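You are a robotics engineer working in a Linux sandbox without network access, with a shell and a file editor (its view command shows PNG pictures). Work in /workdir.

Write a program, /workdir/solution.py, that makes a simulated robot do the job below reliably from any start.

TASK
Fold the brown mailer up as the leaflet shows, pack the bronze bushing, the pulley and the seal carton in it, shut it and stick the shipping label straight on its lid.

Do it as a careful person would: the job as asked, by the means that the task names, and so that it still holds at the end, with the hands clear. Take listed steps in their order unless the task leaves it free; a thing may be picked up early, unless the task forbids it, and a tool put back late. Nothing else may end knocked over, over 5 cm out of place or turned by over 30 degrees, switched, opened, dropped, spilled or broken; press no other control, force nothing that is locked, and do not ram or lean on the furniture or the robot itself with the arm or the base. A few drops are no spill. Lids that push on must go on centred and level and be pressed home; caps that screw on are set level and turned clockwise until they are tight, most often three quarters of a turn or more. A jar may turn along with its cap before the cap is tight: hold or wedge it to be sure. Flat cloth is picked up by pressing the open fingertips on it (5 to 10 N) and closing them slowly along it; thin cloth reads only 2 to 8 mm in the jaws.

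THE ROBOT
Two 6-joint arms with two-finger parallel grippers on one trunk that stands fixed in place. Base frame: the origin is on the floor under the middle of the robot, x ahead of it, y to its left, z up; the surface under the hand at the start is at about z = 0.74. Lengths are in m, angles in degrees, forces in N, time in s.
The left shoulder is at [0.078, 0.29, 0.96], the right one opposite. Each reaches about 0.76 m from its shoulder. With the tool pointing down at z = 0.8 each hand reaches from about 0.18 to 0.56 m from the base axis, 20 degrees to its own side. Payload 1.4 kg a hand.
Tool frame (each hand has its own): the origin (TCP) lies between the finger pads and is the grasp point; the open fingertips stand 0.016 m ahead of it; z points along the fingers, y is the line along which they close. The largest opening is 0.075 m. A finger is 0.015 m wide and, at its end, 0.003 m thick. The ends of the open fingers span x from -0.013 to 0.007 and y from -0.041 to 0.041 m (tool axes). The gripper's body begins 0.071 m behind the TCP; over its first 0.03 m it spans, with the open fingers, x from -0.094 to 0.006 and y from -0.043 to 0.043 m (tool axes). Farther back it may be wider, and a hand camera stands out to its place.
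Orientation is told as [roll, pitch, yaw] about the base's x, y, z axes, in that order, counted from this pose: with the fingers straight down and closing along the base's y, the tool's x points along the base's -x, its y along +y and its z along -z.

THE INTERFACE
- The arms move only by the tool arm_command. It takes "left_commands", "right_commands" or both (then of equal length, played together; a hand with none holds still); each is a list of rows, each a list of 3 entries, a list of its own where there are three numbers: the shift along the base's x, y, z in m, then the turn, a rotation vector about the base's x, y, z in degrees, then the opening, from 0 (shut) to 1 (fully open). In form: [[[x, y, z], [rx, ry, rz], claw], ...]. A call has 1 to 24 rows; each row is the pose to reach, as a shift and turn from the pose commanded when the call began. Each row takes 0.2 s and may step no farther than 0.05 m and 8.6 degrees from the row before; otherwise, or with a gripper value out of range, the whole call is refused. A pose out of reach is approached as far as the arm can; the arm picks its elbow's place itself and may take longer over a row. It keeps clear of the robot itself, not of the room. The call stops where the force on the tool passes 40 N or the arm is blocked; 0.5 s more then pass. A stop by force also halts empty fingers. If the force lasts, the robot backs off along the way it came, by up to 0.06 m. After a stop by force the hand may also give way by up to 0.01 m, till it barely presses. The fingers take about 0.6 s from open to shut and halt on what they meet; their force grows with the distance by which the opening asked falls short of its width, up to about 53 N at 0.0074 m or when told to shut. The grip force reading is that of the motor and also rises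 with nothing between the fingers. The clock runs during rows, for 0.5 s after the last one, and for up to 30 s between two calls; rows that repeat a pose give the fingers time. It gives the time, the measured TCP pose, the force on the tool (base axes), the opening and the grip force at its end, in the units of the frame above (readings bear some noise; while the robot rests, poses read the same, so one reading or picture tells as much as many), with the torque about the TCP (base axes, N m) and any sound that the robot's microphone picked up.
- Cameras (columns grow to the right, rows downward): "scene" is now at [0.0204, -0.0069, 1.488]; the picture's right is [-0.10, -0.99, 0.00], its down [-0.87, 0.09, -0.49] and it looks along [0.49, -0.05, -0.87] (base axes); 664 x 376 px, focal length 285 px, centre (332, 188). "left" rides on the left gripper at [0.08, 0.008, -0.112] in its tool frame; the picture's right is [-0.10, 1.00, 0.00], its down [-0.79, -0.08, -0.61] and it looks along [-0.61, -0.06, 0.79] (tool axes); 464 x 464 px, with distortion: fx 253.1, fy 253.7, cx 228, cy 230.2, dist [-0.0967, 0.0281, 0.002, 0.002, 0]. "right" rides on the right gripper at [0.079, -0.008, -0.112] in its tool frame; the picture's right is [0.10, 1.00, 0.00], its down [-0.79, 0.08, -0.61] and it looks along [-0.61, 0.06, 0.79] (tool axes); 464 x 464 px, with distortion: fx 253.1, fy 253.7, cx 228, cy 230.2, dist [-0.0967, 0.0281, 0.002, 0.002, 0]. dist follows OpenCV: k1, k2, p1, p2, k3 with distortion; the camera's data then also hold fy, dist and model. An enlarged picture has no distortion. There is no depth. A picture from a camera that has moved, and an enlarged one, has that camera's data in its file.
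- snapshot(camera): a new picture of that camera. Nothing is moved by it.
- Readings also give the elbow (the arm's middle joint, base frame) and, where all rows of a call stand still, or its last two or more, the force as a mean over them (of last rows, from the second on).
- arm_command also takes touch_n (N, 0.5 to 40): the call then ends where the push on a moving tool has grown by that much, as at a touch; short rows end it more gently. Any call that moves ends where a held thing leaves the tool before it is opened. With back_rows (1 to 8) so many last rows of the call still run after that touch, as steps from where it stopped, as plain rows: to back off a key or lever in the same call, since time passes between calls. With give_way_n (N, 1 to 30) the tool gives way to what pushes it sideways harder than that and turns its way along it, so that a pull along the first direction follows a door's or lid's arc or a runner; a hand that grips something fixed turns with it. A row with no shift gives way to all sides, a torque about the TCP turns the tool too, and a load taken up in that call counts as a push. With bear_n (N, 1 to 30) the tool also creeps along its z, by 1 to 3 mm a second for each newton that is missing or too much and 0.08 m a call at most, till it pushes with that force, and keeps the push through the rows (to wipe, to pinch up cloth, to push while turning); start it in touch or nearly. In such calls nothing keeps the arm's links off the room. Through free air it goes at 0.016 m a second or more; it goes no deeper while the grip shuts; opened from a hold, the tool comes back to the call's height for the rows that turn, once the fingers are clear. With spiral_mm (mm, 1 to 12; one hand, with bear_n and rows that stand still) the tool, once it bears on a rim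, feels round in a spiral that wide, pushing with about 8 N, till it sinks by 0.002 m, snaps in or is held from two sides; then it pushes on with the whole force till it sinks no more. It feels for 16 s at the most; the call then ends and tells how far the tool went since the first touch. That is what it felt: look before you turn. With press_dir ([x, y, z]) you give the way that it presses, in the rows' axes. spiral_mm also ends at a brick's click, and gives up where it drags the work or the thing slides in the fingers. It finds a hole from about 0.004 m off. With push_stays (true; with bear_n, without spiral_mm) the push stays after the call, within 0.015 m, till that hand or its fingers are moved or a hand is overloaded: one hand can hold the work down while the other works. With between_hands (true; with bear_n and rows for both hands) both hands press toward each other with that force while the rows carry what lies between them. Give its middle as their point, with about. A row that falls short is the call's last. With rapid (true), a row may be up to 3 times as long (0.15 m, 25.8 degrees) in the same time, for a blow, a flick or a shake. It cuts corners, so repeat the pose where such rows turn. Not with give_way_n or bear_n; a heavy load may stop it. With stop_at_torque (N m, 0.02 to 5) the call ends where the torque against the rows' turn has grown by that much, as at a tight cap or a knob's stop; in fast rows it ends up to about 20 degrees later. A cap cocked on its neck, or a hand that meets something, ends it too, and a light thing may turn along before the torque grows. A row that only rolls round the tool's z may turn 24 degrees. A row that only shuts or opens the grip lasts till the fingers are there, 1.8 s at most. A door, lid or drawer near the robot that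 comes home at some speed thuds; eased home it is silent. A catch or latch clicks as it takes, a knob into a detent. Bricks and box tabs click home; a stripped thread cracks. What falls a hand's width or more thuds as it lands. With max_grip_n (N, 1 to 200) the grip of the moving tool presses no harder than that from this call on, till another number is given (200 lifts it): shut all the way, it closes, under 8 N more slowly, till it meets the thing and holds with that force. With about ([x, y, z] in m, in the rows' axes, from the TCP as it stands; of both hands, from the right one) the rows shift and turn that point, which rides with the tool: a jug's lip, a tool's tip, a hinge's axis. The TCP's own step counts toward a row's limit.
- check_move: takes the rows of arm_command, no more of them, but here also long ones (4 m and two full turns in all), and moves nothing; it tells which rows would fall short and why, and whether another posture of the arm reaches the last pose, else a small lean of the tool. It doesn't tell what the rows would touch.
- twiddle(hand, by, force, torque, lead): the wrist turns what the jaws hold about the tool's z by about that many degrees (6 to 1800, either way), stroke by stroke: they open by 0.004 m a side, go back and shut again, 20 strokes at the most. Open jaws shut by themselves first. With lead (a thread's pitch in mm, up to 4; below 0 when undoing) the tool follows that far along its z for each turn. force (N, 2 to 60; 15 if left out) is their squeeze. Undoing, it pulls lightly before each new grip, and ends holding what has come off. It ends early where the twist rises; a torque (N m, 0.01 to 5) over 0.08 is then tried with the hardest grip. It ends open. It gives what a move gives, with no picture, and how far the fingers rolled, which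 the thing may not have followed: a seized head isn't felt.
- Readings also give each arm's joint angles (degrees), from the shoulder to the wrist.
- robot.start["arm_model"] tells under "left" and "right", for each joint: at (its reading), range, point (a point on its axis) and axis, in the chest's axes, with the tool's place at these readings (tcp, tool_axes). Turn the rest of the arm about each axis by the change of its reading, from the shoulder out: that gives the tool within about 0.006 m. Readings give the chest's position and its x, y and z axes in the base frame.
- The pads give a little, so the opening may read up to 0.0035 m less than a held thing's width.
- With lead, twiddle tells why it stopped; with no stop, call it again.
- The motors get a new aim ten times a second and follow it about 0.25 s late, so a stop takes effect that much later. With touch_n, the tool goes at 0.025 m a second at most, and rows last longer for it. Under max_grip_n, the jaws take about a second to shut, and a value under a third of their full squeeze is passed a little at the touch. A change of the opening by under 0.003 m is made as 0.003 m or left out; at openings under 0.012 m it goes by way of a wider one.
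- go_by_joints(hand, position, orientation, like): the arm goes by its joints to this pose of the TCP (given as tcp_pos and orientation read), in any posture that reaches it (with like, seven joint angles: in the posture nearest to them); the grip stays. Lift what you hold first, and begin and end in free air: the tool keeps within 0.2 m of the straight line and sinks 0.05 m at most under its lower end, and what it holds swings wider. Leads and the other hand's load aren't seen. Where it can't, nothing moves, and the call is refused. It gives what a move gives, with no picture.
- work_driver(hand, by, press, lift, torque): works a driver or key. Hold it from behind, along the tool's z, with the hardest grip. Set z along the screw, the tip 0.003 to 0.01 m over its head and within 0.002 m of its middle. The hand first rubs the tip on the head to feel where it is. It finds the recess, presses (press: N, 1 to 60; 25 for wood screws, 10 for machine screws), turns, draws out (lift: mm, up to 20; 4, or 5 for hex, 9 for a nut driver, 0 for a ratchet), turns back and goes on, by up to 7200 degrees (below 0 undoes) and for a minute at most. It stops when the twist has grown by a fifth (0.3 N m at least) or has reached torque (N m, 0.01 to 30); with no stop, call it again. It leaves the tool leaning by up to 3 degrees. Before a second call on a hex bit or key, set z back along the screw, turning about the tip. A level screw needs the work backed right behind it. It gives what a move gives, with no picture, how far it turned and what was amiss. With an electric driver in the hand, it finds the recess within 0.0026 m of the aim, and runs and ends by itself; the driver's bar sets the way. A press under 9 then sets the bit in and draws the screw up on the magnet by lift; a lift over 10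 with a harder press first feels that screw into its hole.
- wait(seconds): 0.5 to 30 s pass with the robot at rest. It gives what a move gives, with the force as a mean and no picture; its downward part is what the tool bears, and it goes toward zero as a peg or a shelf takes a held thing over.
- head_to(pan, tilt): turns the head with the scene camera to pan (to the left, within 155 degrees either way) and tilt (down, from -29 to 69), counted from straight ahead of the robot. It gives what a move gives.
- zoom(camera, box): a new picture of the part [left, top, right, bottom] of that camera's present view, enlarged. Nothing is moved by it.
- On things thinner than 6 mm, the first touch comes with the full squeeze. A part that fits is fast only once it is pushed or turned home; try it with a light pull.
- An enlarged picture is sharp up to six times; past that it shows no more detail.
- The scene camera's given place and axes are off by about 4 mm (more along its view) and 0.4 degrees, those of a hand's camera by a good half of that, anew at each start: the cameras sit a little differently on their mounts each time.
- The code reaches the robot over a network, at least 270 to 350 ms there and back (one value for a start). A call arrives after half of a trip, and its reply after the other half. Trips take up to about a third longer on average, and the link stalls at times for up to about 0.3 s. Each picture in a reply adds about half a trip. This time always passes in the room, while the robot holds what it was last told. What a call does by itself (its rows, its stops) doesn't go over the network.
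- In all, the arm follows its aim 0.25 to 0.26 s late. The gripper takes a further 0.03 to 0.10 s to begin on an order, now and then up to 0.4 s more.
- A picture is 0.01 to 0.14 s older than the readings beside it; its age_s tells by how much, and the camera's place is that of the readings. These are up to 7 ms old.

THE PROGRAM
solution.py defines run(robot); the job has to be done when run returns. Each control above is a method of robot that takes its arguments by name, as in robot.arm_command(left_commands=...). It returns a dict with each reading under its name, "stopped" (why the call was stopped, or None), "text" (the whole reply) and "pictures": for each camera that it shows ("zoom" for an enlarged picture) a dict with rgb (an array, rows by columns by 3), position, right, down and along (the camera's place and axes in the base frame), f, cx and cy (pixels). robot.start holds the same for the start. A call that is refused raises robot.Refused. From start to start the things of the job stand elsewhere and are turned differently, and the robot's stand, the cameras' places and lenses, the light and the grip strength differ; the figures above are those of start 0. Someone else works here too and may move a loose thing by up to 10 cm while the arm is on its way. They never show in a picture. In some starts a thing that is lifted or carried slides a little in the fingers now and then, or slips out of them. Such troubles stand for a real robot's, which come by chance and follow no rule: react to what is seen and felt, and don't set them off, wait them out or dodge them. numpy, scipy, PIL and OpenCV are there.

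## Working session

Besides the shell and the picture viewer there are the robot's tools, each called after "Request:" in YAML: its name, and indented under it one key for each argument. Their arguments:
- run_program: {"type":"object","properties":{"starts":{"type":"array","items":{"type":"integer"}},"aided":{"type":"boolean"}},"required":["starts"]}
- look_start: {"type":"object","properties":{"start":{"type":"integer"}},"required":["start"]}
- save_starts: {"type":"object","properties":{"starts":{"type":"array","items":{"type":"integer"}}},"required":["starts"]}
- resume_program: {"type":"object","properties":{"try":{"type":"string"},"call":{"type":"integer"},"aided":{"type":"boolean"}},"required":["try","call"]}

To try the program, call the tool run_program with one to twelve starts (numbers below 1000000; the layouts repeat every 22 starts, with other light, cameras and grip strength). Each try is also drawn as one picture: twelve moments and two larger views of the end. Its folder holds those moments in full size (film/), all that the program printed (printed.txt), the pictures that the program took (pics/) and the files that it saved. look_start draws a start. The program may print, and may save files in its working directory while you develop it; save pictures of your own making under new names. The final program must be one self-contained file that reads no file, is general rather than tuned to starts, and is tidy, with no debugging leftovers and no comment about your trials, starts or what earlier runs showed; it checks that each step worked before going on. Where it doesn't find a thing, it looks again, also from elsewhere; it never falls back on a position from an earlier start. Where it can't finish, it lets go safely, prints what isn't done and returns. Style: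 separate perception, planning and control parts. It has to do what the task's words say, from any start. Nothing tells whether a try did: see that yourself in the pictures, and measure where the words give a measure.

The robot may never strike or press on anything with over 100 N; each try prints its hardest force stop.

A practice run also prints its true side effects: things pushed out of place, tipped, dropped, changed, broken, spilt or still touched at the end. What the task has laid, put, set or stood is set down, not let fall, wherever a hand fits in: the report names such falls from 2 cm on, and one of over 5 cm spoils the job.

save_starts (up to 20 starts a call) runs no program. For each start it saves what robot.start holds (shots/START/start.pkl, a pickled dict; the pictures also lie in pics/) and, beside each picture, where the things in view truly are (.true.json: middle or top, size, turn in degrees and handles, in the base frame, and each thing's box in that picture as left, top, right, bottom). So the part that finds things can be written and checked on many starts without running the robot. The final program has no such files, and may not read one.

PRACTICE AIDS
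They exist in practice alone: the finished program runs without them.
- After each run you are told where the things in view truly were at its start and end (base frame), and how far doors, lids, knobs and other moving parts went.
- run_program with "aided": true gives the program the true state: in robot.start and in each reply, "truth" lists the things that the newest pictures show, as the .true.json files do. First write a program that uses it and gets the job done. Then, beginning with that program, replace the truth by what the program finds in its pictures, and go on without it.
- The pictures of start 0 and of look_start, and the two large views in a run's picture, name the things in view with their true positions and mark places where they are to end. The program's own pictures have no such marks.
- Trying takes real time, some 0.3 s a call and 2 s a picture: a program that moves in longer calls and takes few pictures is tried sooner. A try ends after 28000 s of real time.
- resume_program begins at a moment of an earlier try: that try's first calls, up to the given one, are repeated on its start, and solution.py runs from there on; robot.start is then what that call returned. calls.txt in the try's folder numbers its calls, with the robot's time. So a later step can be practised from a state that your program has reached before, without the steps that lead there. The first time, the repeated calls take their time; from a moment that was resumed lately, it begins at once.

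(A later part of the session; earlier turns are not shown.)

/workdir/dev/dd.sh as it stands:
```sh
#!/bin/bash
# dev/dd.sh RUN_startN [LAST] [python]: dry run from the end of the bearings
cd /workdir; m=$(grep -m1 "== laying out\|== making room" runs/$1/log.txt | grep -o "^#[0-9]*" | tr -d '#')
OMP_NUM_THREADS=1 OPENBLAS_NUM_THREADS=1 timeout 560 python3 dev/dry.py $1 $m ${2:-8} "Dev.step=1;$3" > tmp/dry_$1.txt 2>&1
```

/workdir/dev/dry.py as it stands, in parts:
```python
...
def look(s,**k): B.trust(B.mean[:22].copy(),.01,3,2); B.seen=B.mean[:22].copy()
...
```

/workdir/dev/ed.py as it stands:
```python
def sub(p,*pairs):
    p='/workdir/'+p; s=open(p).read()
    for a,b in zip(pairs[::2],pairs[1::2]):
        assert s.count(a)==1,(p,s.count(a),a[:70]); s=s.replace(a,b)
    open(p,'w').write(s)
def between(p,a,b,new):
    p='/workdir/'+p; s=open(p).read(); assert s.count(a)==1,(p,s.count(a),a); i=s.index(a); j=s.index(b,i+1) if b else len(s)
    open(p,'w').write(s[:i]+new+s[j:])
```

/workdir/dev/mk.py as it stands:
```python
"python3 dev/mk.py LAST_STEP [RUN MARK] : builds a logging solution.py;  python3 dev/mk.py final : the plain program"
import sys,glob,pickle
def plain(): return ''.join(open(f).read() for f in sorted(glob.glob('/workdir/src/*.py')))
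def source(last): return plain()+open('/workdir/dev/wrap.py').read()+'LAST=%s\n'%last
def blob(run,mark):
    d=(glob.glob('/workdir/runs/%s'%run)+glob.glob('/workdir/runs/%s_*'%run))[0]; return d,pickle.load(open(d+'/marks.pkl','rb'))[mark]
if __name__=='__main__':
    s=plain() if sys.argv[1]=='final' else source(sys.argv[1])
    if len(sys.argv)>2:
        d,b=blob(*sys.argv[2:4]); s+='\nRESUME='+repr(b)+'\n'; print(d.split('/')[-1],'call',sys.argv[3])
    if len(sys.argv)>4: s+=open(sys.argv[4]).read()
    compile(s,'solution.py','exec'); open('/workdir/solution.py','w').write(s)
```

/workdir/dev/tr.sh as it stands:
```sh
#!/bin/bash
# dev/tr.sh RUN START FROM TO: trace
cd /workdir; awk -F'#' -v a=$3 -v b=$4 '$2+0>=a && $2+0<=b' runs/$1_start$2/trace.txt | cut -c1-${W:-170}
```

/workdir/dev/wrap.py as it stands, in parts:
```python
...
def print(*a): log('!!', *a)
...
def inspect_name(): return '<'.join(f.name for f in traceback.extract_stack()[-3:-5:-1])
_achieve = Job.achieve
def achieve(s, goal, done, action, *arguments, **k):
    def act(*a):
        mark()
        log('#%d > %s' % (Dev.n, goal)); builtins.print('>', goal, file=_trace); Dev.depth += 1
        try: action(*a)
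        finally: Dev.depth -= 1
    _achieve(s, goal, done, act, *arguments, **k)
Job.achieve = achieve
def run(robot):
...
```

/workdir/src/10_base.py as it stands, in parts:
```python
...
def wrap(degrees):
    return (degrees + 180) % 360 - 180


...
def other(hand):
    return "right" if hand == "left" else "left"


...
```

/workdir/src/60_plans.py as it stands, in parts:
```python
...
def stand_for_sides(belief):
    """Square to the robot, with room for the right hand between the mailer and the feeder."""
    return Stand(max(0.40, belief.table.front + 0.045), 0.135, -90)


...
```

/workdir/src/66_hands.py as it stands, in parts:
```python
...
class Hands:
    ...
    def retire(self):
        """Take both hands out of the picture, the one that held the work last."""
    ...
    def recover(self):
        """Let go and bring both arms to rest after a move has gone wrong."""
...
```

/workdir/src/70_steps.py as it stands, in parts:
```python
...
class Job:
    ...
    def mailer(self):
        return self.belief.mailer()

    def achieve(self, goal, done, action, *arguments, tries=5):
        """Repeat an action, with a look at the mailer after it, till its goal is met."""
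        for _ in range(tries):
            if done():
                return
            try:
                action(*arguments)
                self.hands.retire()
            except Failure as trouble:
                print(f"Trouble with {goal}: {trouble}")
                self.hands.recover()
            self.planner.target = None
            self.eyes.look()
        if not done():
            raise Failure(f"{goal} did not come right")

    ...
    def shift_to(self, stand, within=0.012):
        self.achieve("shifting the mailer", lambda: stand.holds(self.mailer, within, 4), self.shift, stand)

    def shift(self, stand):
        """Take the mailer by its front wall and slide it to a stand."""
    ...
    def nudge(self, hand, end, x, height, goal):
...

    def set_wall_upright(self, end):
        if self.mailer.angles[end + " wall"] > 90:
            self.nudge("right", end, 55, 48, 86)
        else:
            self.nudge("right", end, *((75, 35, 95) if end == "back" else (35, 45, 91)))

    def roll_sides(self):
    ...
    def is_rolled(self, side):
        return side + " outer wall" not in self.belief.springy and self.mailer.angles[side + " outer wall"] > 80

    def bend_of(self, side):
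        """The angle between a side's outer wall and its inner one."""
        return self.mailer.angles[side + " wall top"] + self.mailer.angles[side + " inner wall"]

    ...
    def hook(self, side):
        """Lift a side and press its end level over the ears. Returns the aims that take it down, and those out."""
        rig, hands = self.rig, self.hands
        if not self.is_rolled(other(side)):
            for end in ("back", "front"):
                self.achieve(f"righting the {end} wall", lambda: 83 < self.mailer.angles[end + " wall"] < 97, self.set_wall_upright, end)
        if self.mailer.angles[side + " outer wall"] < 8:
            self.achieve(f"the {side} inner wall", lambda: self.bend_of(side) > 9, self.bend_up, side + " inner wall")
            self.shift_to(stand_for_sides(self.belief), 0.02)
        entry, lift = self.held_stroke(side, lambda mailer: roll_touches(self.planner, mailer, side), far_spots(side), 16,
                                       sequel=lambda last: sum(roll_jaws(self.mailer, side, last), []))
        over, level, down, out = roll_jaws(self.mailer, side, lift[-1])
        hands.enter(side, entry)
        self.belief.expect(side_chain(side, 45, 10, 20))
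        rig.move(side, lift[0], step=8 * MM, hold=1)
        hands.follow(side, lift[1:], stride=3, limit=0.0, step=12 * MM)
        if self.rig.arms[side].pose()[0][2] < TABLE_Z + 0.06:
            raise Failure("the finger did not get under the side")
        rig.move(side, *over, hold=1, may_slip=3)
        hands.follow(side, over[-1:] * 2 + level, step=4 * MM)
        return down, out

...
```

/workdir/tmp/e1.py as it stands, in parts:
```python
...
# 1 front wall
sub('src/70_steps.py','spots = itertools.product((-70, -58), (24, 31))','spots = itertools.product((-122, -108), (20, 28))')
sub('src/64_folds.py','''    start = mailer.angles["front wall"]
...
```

```bash
cd /workdir && bash dev/tr.sh 119 113 558 590 | cut -c1-150; echo; bash dev/tr.sh 119 217 551 580 | cut -c1-150; echo;  bash dev/tr.sh 119 132 339 362 | cut -c1-150
```

```text
#558 r [59 -26 62] lag[-3 3 6] F[1 -2 1] w0  
#560 r [50 0 10] lag[-1 4 3] F[4 -2 1] w0  
#561 r [46 -2 6] lag[3 6 1] F[-0 -1 20] w0  
#563 l [-264 -36 42] lag[-3 7 3] F[-1 -1 1] w0  
#564 l [-248 -28 18] lag[-2 5 0] F[-0 0 1] w0  
#565 l [-243 -19 4] lag[2 -0 0] F[1 0 2] w0  
#566 l [-241 -21 4] lag[-0 1 0] F[1 -1 0] w0  
#567 l [-229 -18 3] lag[3 -1 1] F[-4 3 -1] w0  
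#568 l [-190 -18 63] lag[4 -2 2] F[-4 2 -1] w0  lI=36 lO=16 lT=12
#569 l [-125 -20 100] lag[-0 1 1] F[-4 2 -1] w0  lI=29 lT=8
#570 l [-184 -21 35] lag[1 -1 -0] F[-1 -0 1] w0 (402,137,-89) lI=18 lO=29 lT=1
#571 l [-120 -19 81] lag[-4 1 2] F[-2 3 -1] w0  lfe=88 lI=20 lO=74
#572 l [-89 -21 82] lag[10 3 2] F[-4 -3 1] w0  lfe=91 lI=24 lO=90 lT=9
#573 l [-99 -21 83] lag[2 -1 1] F[-0 3 2] w36  lI=32 lT=24
#574 l [-99 -21 83] lag[2 -1 1] F[-1 2 1] w36  
#575 l [-98 -21 84] lag[2 -1 2] F[-2 3 0] w36  
#576 l [-93 -21 76] lag[-0 -2 2] F[-1 0 6] w33  lI=36 lT=40
#577 l [-91 -21 69] lag[-3 -2 1] F[-1 1 6] w33  lT=58
#578 l [-91 -22 59] lag[-5 -2 4] F[-0 -0 3] w36  lI=31 lT=87
#579 l [-84 -22 43] lag[-4 0 1] F[1 -1 4] w39  lI=37 lT=98
#580 l [-81 -5 26] lag[-4 -17 -8] F[-1 -1 5] w34  lbe=90 lI=52
#581 l [-82 -1 17] lag[-4 -21 -9] F[0 -2 5] w28  lI=61
#582 l [-86 -20 88] lag[3 1 2] F[-2 0 -2] w28 (401,137,-89) lI=32 lO=62 lT=64
#583 r [57 -35 69] lag[-2 0 1] F[-4 3 -1] w0 (399,134,-90) lO=59
#584 l [-367 -137 220] lag[2 3 -0] F[2 -2 -2] w28 (399,133,-90) tf=30
#587 r [633 -154 221] lag[1 2 -1] F[-3 -2 -1] w0  lI=30 lO=52 lT=57

#551 r [51 -32 67] lag[-2 2 3] F[3 -2 0] w0  
#553 r [38 -12 10] lag[-0 3 2] F[3 -3 1] w0  
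#554 r [37 -11 6] lag[2 1 -0] F[0 -1 19] w0  
#556 l [-264 -36 42] lag[-2 7 4] F[-0 1 2] w0  
#557 l [-248 -25 17] lag[-2 3 2] F[1 0 1] w0  
#558 l [-241 -19 4] lag[1 1 1] F[-1 -0 2] w0  
#559 l [-240 -19 3] lag[-0 1 2] F[-0 -2 1] w0  
#560 l [-239 -19 3] lag[-1 1 1] F[-0 -2 2] w0  
#561 l [-238 -19 3] lag[-2 1 2] F[-1 -2 2] w0  
#562 l [-226 -19 3] lag[1 1 1] F[-3 1 -0] w0  
#563 l [-188 -19 63] lag[3 1 2] F[-3 3 -2] w0  lI=38 lO=13 lT=13
#564 l [-126 -20 99] lag[0 2 3] F[-2 2 -1] w0  lI=29 lO=62 lT=8
#565 l [-183 -23 32] lag[0 3 2] F[2 -2 1] w0  lI=18 lO=28 lT=1
#566 l [-117 -19 80] lag[-4 1 1] F[-2 4 -1] w0  lO=73
#567 l [-89 -19 82] lag[10 1 3] F[-2 3 -0] w0  lI=22 lO=91 lT=7
#568 l [-101 -20 84] lag[3 -2 1] F[-1 3 2] w36  lI=31 lT=19
#569 l [-101 -20 84] lag[4 -2 1] F[-2 2 1] w36  
#570 l [-101 -20 84] lag[6 -3 2] F[-3 3 1] w36  
#571 l [-94 -20 77] lag[4 -5 -0] F[-2 0 6] w33  lI=36 lT=38
#572 l [-92 -20 69] lag[1 -6 1] F[-1 2 6] w33  lI=32 lT=71
#573 l [-87 -22 60] lag[-5 -5 3] F[-1 2 5] w36  lI=31 lT=89
#574 l [-83 -21 43] lag[-5 -1 1] F[-1 -0 4] w39  lfe=95 lI=40 lT=98
#575 l [-81 -22 15] lag[-4 0 3] F[-0 -1 2] w33  lbe=93 lfe=92 lI=59
#576 l [-84 -22 10] lag[0 0 0] F[-1 0 1] w28 (399,132,-90) lbe=90 lfe=90 lI=81 lO=89 lT=81
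#577 l [-86 -35 84] lag[1 -1 -1] F[-1 0 -0] w28 (394,132,-89) lI=46 lT=58
#578 r [57 -35 70] lag[-10 0 8] F[-3 3 -1] w0 (394,131,-89) lO=58
#579 l [-372 -142 219] lag[0 2 2] F[-0 -1 -1] w28  

#339 r [59 -15 7] lag[-1 3 4] F[0 -2 2] w0  
#340 r [59 -15 4] lag[-1 3 -0] F[-3 1 21] w0  
#342 l [-91 -122 76] lag[2 3 1] F[-0 1 -1] w0  
#343 l [-92 -109 18] lag[-0 2 1] F[-0 1 2] w0  
#344 l [-91 -103 8] lag[-2 -0 1] F[1 1 1] w0  
#345 l [-92 -103 7] lag[0 -1 1] F[1 -1 2] w0  
#346 l [-100 -98 6] lag[-10 15 2] F[1 -10 16] w0  
#347 l [-92 -115 77] lag[1 0 1] F[-1 -0 -2] w0  
#348 r [63 -24 74] lag[-2 -0 4] F[-0 -0 -2] w0  
#349 l [-365 -142 219] lag[0 1 1] F[3 -2 -2] w0  
#352 r [635 -142 222] lag[0 2 -2] F[2 3 0] w0  
#356 r [61 -24 67] lag[-1 3 5] F[5 -3 -0] w0  
#358 r [60 -15 7] lag[-2 3 3] F[2 -3 2] w0  
#359 r [59 -16 4] lag[-1 4 -0] F[-2 1 21] w0  
#361 l [-91 -122 75] lag[2 3 1] F[-0 3 -0] w0  
#362 l [-92 -109 17] lag[1 3 1] F[1 0 1] w0  
```

```bash
cd /workdir && python3 - <<'E'
import sys; sys.path.insert(0,'dev')
from ed import *
sub('src/70_steps.py','''    def achieve(self, goal, done, action, *arguments, tries=5):
        """Repeat an action, with a look at the mailer after it, till its goal is met."""
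        for _ in range(tries):
            if done():
                return
            try:
                action(*arguments)
                self.hands.retire()
            except Failure as trouble:
                print(f"Trouble with {goal}: {trouble}")
                self.hands.recover()
            self.planner.target = None
            self.eyes.look()
        if not done():
''','''    def attempt(self, goal, action, *arguments):
        """Try an action once, take the hands away and look at the mailer."""
        try:
            action(*arguments)
            self.hands.retire()
        except Failure as trouble:
            print(f"Trouble with {goal}: {trouble}")
            self.hands.recover()
        self.planner.target = None
        self.eyes.look()

    def achieve(self, goal, done, action, *arguments, tries=5):
        """Repeat an action till its goal is met."""
        for _ in range(tries):
            if done():
                return
            self.attempt(goal, action, *arguments)
        if not done():
''','''    def set_wall_upright(self, end):
        if self.mailer.angles[end + " wall"] > 90:
            self.nudge("right", end, 55, 48, 86)
        else:
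            self.nudge("right", end, *((75, 35, 95) if end == "back" else (35, 45, 91)))
''','''    def right_wall(self, end):
        """The ears of a leaning wall stand up above the rim, in the way of a side wall's top."""
        def lean():
            return abs(self.mailer.angles[end + " wall"] - 91)

        if lean() > 5:
            self.attempt(f"righting the {end} wall", self.set_upright, end)
        self.achieve(f"righting the {end} wall", lambda: lean() < 8, self.set_upright, end, tries=4)

    def set_upright(self, end):
        if end == "front":
            self.shift(stand_for_sides(self.belief))
        else:
            self.nudge("right", end, *((55, 48, 86) if self.mailer.angles["back wall"] > 90 else (75, 35, 95)))
''','''        if not self.is_rolled(other(side)):
            for end in ("back", "front"):
                self.achieve(f"righting the {end} wall", lambda: 83 < self.mailer.angles[end + " wall"] < 97, self.set_wall_upright, end)
        if self.mailer.angles[side + " outer wall"] < 8:
            self.achieve(f"the {side} inner wall", lambda: self.bend_of(side) > 9, self.bend_up, side + " inner wall")
            self.shift_to(stand_for_sides(self.belief), 0.02)
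        entry''','''        first = not self.is_rolled(other(side))
        if first:
            self.right_wall("back")
        if self.mailer.angles[side + " outer wall"] < 8:
            self.achieve(f"the {side} inner wall", lambda: self.bend_of(side) > 9, self.bend_up, side + " inner wall")
            self.shift_to(stand_for_sides(self.belief), 0.02)
        for end in ("front", "back") * first:
            self.right_wall(end)
        entry''')
sub('dev/wrap.py','''_achieve = Job.achieve
def achieve(s, goal, done, action, *arguments, **k):''','''_achieve = Job.attempt
def achieve(s, goal, action, *arguments, **k):''','''    _achieve(s, goal, done, act, *arguments, **k)
Job.achieve = achieve''','''    _achieve(s, goal, act, *arguments, **k)
Job.attempt = achieve''')
E
grep -n "achieve" dev/dry.py | head; cat src/30_belief.py | sed -n 1,195p
```

```text
# ======================================================================================
# Perception: one estimate of the mailer, the cameras and the arms' reading errors
# ======================================================================================


class Camera:
    def __init__(self, picture, position, axes):
        self.picture, self.position, self.axes = picture, position, axes
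        self.height, self.width = picture["rgb"].shape[:2]

    def project(self, points):
        local = (points - self.position) @ self.axes
        depth = np.maximum(local[..., 2], 1e-3)
        x, y = local[..., 0] / depth, local[..., 1] / depth
        if "dist" in self.picture:
            k1, k2, p1, p2, _ = self.picture["dist"]
            r2 = np.minimum(x * x + y * y, 2.5)
            gain = 1 + k1 * r2 + k2 * r2 * r2
            x, y = (x * gain + 2 * p1 * x * y + p2 * (r2 + 2 * x * x),
                    y * gain + p1 * (r2 + 2 * y * y) + 2 * p2 * x * y)
        f = self.picture["f"]
        return np.stack([self.picture["cx"] + f * x, self.picture["cy"] + self.picture.get("fy", f) * y], -1)

    def back_project(self, pixel, height):
        """The place at a height that a pixel shows."""
        f = self.picture["f"]
        matrix = np.array([[f, 0, self.picture["cx"]], [0, self.picture.get("fy", f), self.picture["cy"]], [0, 0, 1]], float)
        level = cv2.undistortPoints(np.array([[pixel]], float), matrix, np.array(self.picture.get("dist", [0] * 5), float))
        ray = self.axes @ np.r_[level[0, 0], 1]
        return self.position + ray * (height - self.position[2]) / min(ray[2], -1e-3)

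    def scale_at(self, place):
        """Pixels per metre."""
        return self.picture["f"] / max((place - self.position) @ self.axes[:, 2], 1e-3)

    def shows(self, pixels, border=3):
        return ((pixels >= border) & (pixels <= [self.width - 1 - border, self.height - 1 - border])).all(-1)

    def moved(self, twist, centre):
        rotation = exp_rot(twist[:3])
        return Camera(self.picture, rotation @ (self.position - centre) + centre + twist[3:], rotation @ self.axes)


class View:
    """A picture with the arms' readings at that moment."""

    def __init__(self, name, picture, joints, widths):
        self.name, self.picture, self.joints, self.widths = name, picture, joints, widths
        self.position = np.array(picture["position"], float)
        axes = np.column_stack([picture["right"], picture["down"], picture["along"]])
        self.axes = Rotation.from_matrix(axes).as_matrix()
        logs = np.log(cv2.GaussianBlur(picture["rgb"].astype(np.float32), (0, 0), 0.6) + 4)
        burnt = np.clip((logs[..., 0] - np.log(240)) / 0.05, 0, 1)  # red that is cut off is made up from green and blue
        logs[..., 0] += burnt * np.maximum(1.6 * logs[..., 1] - 0.6 * logs[..., 2] - logs[..., 0], 0)
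        self.light = logs[..., 1]
        self.warmth = cv2.GaussianBlur(logs[..., 0] - logs[..., 2], (0, 0), 1.0)
        self.yellow = cv2.GaussianBlur(2 * logs[..., 1] - logs[..., 0] - logs[..., 2], (0, 0), 1.0)


class Colours(NamedTuple):
    """How lit card looks to one camera, and how yellow the table is."""
    light: float
    warmth: float
    yellow: float
    table_yellow: float


def read(image, pixels):
    return map_coordinates(image, [pixels[..., 1], pixels[..., 0]], order=1, mode="nearest")


PLACEMENT, ANGLES, SCENE_MOUNT = slice(0, 6), slice(6, 22), slice(22, 28)
OFFSETS = {"left": slice(28, 34), "right": slice(46, 52)}
FLEX = {"left": slice(34, 40), "right": slice(52, 58)}
HAND_MOUNT = {"left": slice(40, 46), "right": slice(58, 64)}
BASE_SHIFT = {"left": slice(64, 67), "right": slice(67, 70)}
STATE_SIZE = 70


def zeroing_ties():
    """Each arm's shift nearly cancels what its joints' errors do to the TCP when the tool points down in front of it."""
    ties = np.eye(STATE_SIZE)
    for hand, chain in CHAINS.items():
        joints = chain.solve(chain.base + [0.32, 0, 0.08], DOWN)
        tcp, _, points, axes = chain.forward(joints)
        slopes = np.cross(axes, tcp - points).T
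        ties[BASE_SHIFT[hand], OFFSETS[hand]] = -slopes
        ties[BASE_SHIFT[hand], FLEX[hand]] = -slopes * chain.weight_torques(joints)
    return ties


class Belief:
    """Mean and covariance of the mailer's place and folds, the camera mounts and the joints' errors."""

    def __init__(self):
        self.mean, spread = np.zeros(STATE_SIZE), np.zeros(STATE_SIZE)
        self.mean[2] = TABLE_Z
        spread[PLACEMENT] = [0.01, 0.01, 0.1 * MM, 0.03 * DEG, 0.03 * DEG, 3 * DEG]
        spread[ANGLES] = 0.05 * DEG
        spread[SCENE_MOUNT] = [0.4 * DEG] * 3 + [5 * MM] * 3
        for hand in HANDS:
            spread[OFFSETS[hand]] = np.array([0.6, 0.6, 0.6, 3, 2, 3]) * DEG
            self.mean[FLEX[hand]] = np.array([0.08, 0.05, 0.07, 0.33, 0.28, 0.3]) * DEG
            spread[FLEX[hand]] = np.array([0.01, 0.06, 0.06, 0.15, 0.15, 0.01]) * DEG
            spread[HAND_MOUNT[hand]] = [0.25 * DEG] * 3 + [2.5 * MM] * 3
            self.mean[BASE_SHIFT[hand]], spread[BASE_SHIFT[hand]] = 3 * MM * UP, 3 * MM
        ties = zeroing_ties()
        self.mean, self.cov = ties @ self.mean, ties * spread ** 2 @ ties.T
        self.colours = {}  # by camera
        self.springy = set()  # creases that have been bent and that nothing holds
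        self.seen = self.mean[:ANGLES.stop].copy()  # the mailer at the last look
        self.table = None
        self.things = {}  # sightings of what stands on the table or in the mailer, by name

    def mailer(self, state=None):
        state = self.mean if state is None else state
        return Mailer(state[PLACEMENT], state[ANGLES])

    def loosen(self, index, spread, value=None):
        """Forget what was known of one number."""
        self.cov[index, :] = self.cov[:, index] = 0
        self.cov[index, index] = spread ** 2
        if value is not None:
            self.mean[index] = value

    def expect_place(self, shift, degrees, centre=None, yaw=None):
        for axis in (0, 1):
            self.loosen(axis, shift, None if centre is None else centre[axis])
        self.loosen(5, degrees * DEG, None if yaw is None else yaw * DEG)

    def expect_fold(self, crease, spread, angle=None):
        self.loosen(ANGLES.start + CREASES.index(crease), spread * DEG, None if angle is None else angle * DEG)

    def expect(self, folds):
        """Creases are about to be worked; the next look has to tell whether they rest at these angles."""
        self.springy |= set(folds)
        for crease, angle in folds.items():
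            self.expect_fold(crease, 10, angle)

    def hold_fast(self, folds):
        """Creases are locked at these angles."""
        self.springy -= set(folds)
        for crease, angle in folds.items():
            self.expect_fold(crease, 0.05, angle)
            self.seen[ANGLES.start + CREASES.index(crease)] = angle * DEG

    def trust(self, state, shift, degrees, folds):
        """Take the mailer to be near a state: within a shift, a turn, and at most so many degrees at springy creases."""
        self.expect_place(shift, degrees, state[:2], state[5] / DEG)
        for crease, angle, spread in zip(CREASES, state[ANGLES] / DEG, self.spread()[ANGLES] / DEG):
            self.expect_fold(crease, folds if spread > 4.5 else 2 if crease in self.springy else 0.05, angle)

    def spread(self):
        return np.sqrt(np.diag(self.cov))

    def fix_calibration(self):
        """From now on pictures tell of the mailer alone."""
        for index in range(ANGLES.stop, STATE_SIZE):
            self.loosen(index, 1e-5)

    def joint_errors(self, hand, joints, state=None):
        """True joint angles less those read, for an arm that bears only its own weight."""
        state = self.mean if state is None else state
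        return state[OFFSETS[hand]] + state[FLEX[hand]] * CHAINS[hand].weight_torques(joints)

    def camera(self, view, state=None, play=np.zeros(6)):
        """The true camera of a view, and how its turn and shift depend on the state and the joints' play."""
        state = self.mean if state is None else state
        slopes = np.zeros((6, STATE_SIZE))
        if view.name == "scene":
            slopes[:, SCENE_MOUNT] = np.eye(6)
            camera = Camera(view.picture, view.position, view.axes)
            return camera.moved(state[SCENE_MOUNT] + 0.1 * play, view.position), slopes, 0.1 * np.eye(6)
        chain, joints = CHAINS[view.name], view.joints[view.name]
        read_tcp, read_axes = chain.forward(joints)[:2]
        tcp, axes, points, joint_axes = chain.forward(joints + self.joint_errors(view.name, joints, state) + play)
        mount = state[HAND_MOUNT[view.name]]
        position = tcp + axes @ (read_axes.T @ (view.position - read_tcp) + mount[3:])
        by_joint = np.vstack([joint_axes.T, np.cross(joint_axes, position - points).T])
        slopes[:, OFFSETS[view.name]] = by_joint
        slopes[:, FLEX[view.name]] = by_joint * chain.weight_torques(joints)
        slopes[:, HAND_MOUNT[view.name]] = np.kron(np.eye(2), axes)
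        slopes[3:, BASE_SHIFT[view.name]] = np.eye(3)
        position = position + state[BASE_SHIFT[view.name]]
        return Camera(view.picture, position, axes @ exp_rot(mount[:3]) @ read_axes.T @ view.axes), slopes, by_joint

    def robot_balls(self, view, state=None):
        state = self.mean if state is None else state
        return np.vstack([
            CHAINS[hand].balls(joints + self.joint_errors(hand, joints, state), view.widths[hand])
            + np.r_[state[BASE_SHIFT[hand]], 0]
            for hand, joints in view.joints.items()
        ])
```

```bash
cd /workdir && python3 dev/mk.py 8 && (bash dev/dd.sh 119_start213 4 & bash dev/dd.sh 119_start21 4; wait); sed -n '/== rolling/,$p' tmp/dry_119_start213.txt | cut -c1-160 | head -24; tail -2 tmp/dry_119_start21.txt
```

```text
#286 == rolling the side walls (41 s)
#286 > the right side wall
  #286 > righting the back wall
    cost right 9 stroke<held_stroke
    cost right 9 stroke<held_stroke
  #298 > the right inner wall
    pinch right [163. -28.] z [0.0, 0.34, -0.94] tilt 36 cost 5.7
  #306 > righting the front wall
    plan left z [0.0, 0.0, -1.0] x [-1.0, 0.0, 0.0] cost 0.0
  cost left 9 hold<held_stroke
#343 > the left side wall
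  #343 > the left inner wall
    pinch left [-163.  -28.] z [0.0, 0.34, -0.94] tilt 36 cost 5.7
  cost right 22 hold<held_stroke
ok 379 52 s
  cost right 23 hold<held_stroke
ok 403 57 s
```

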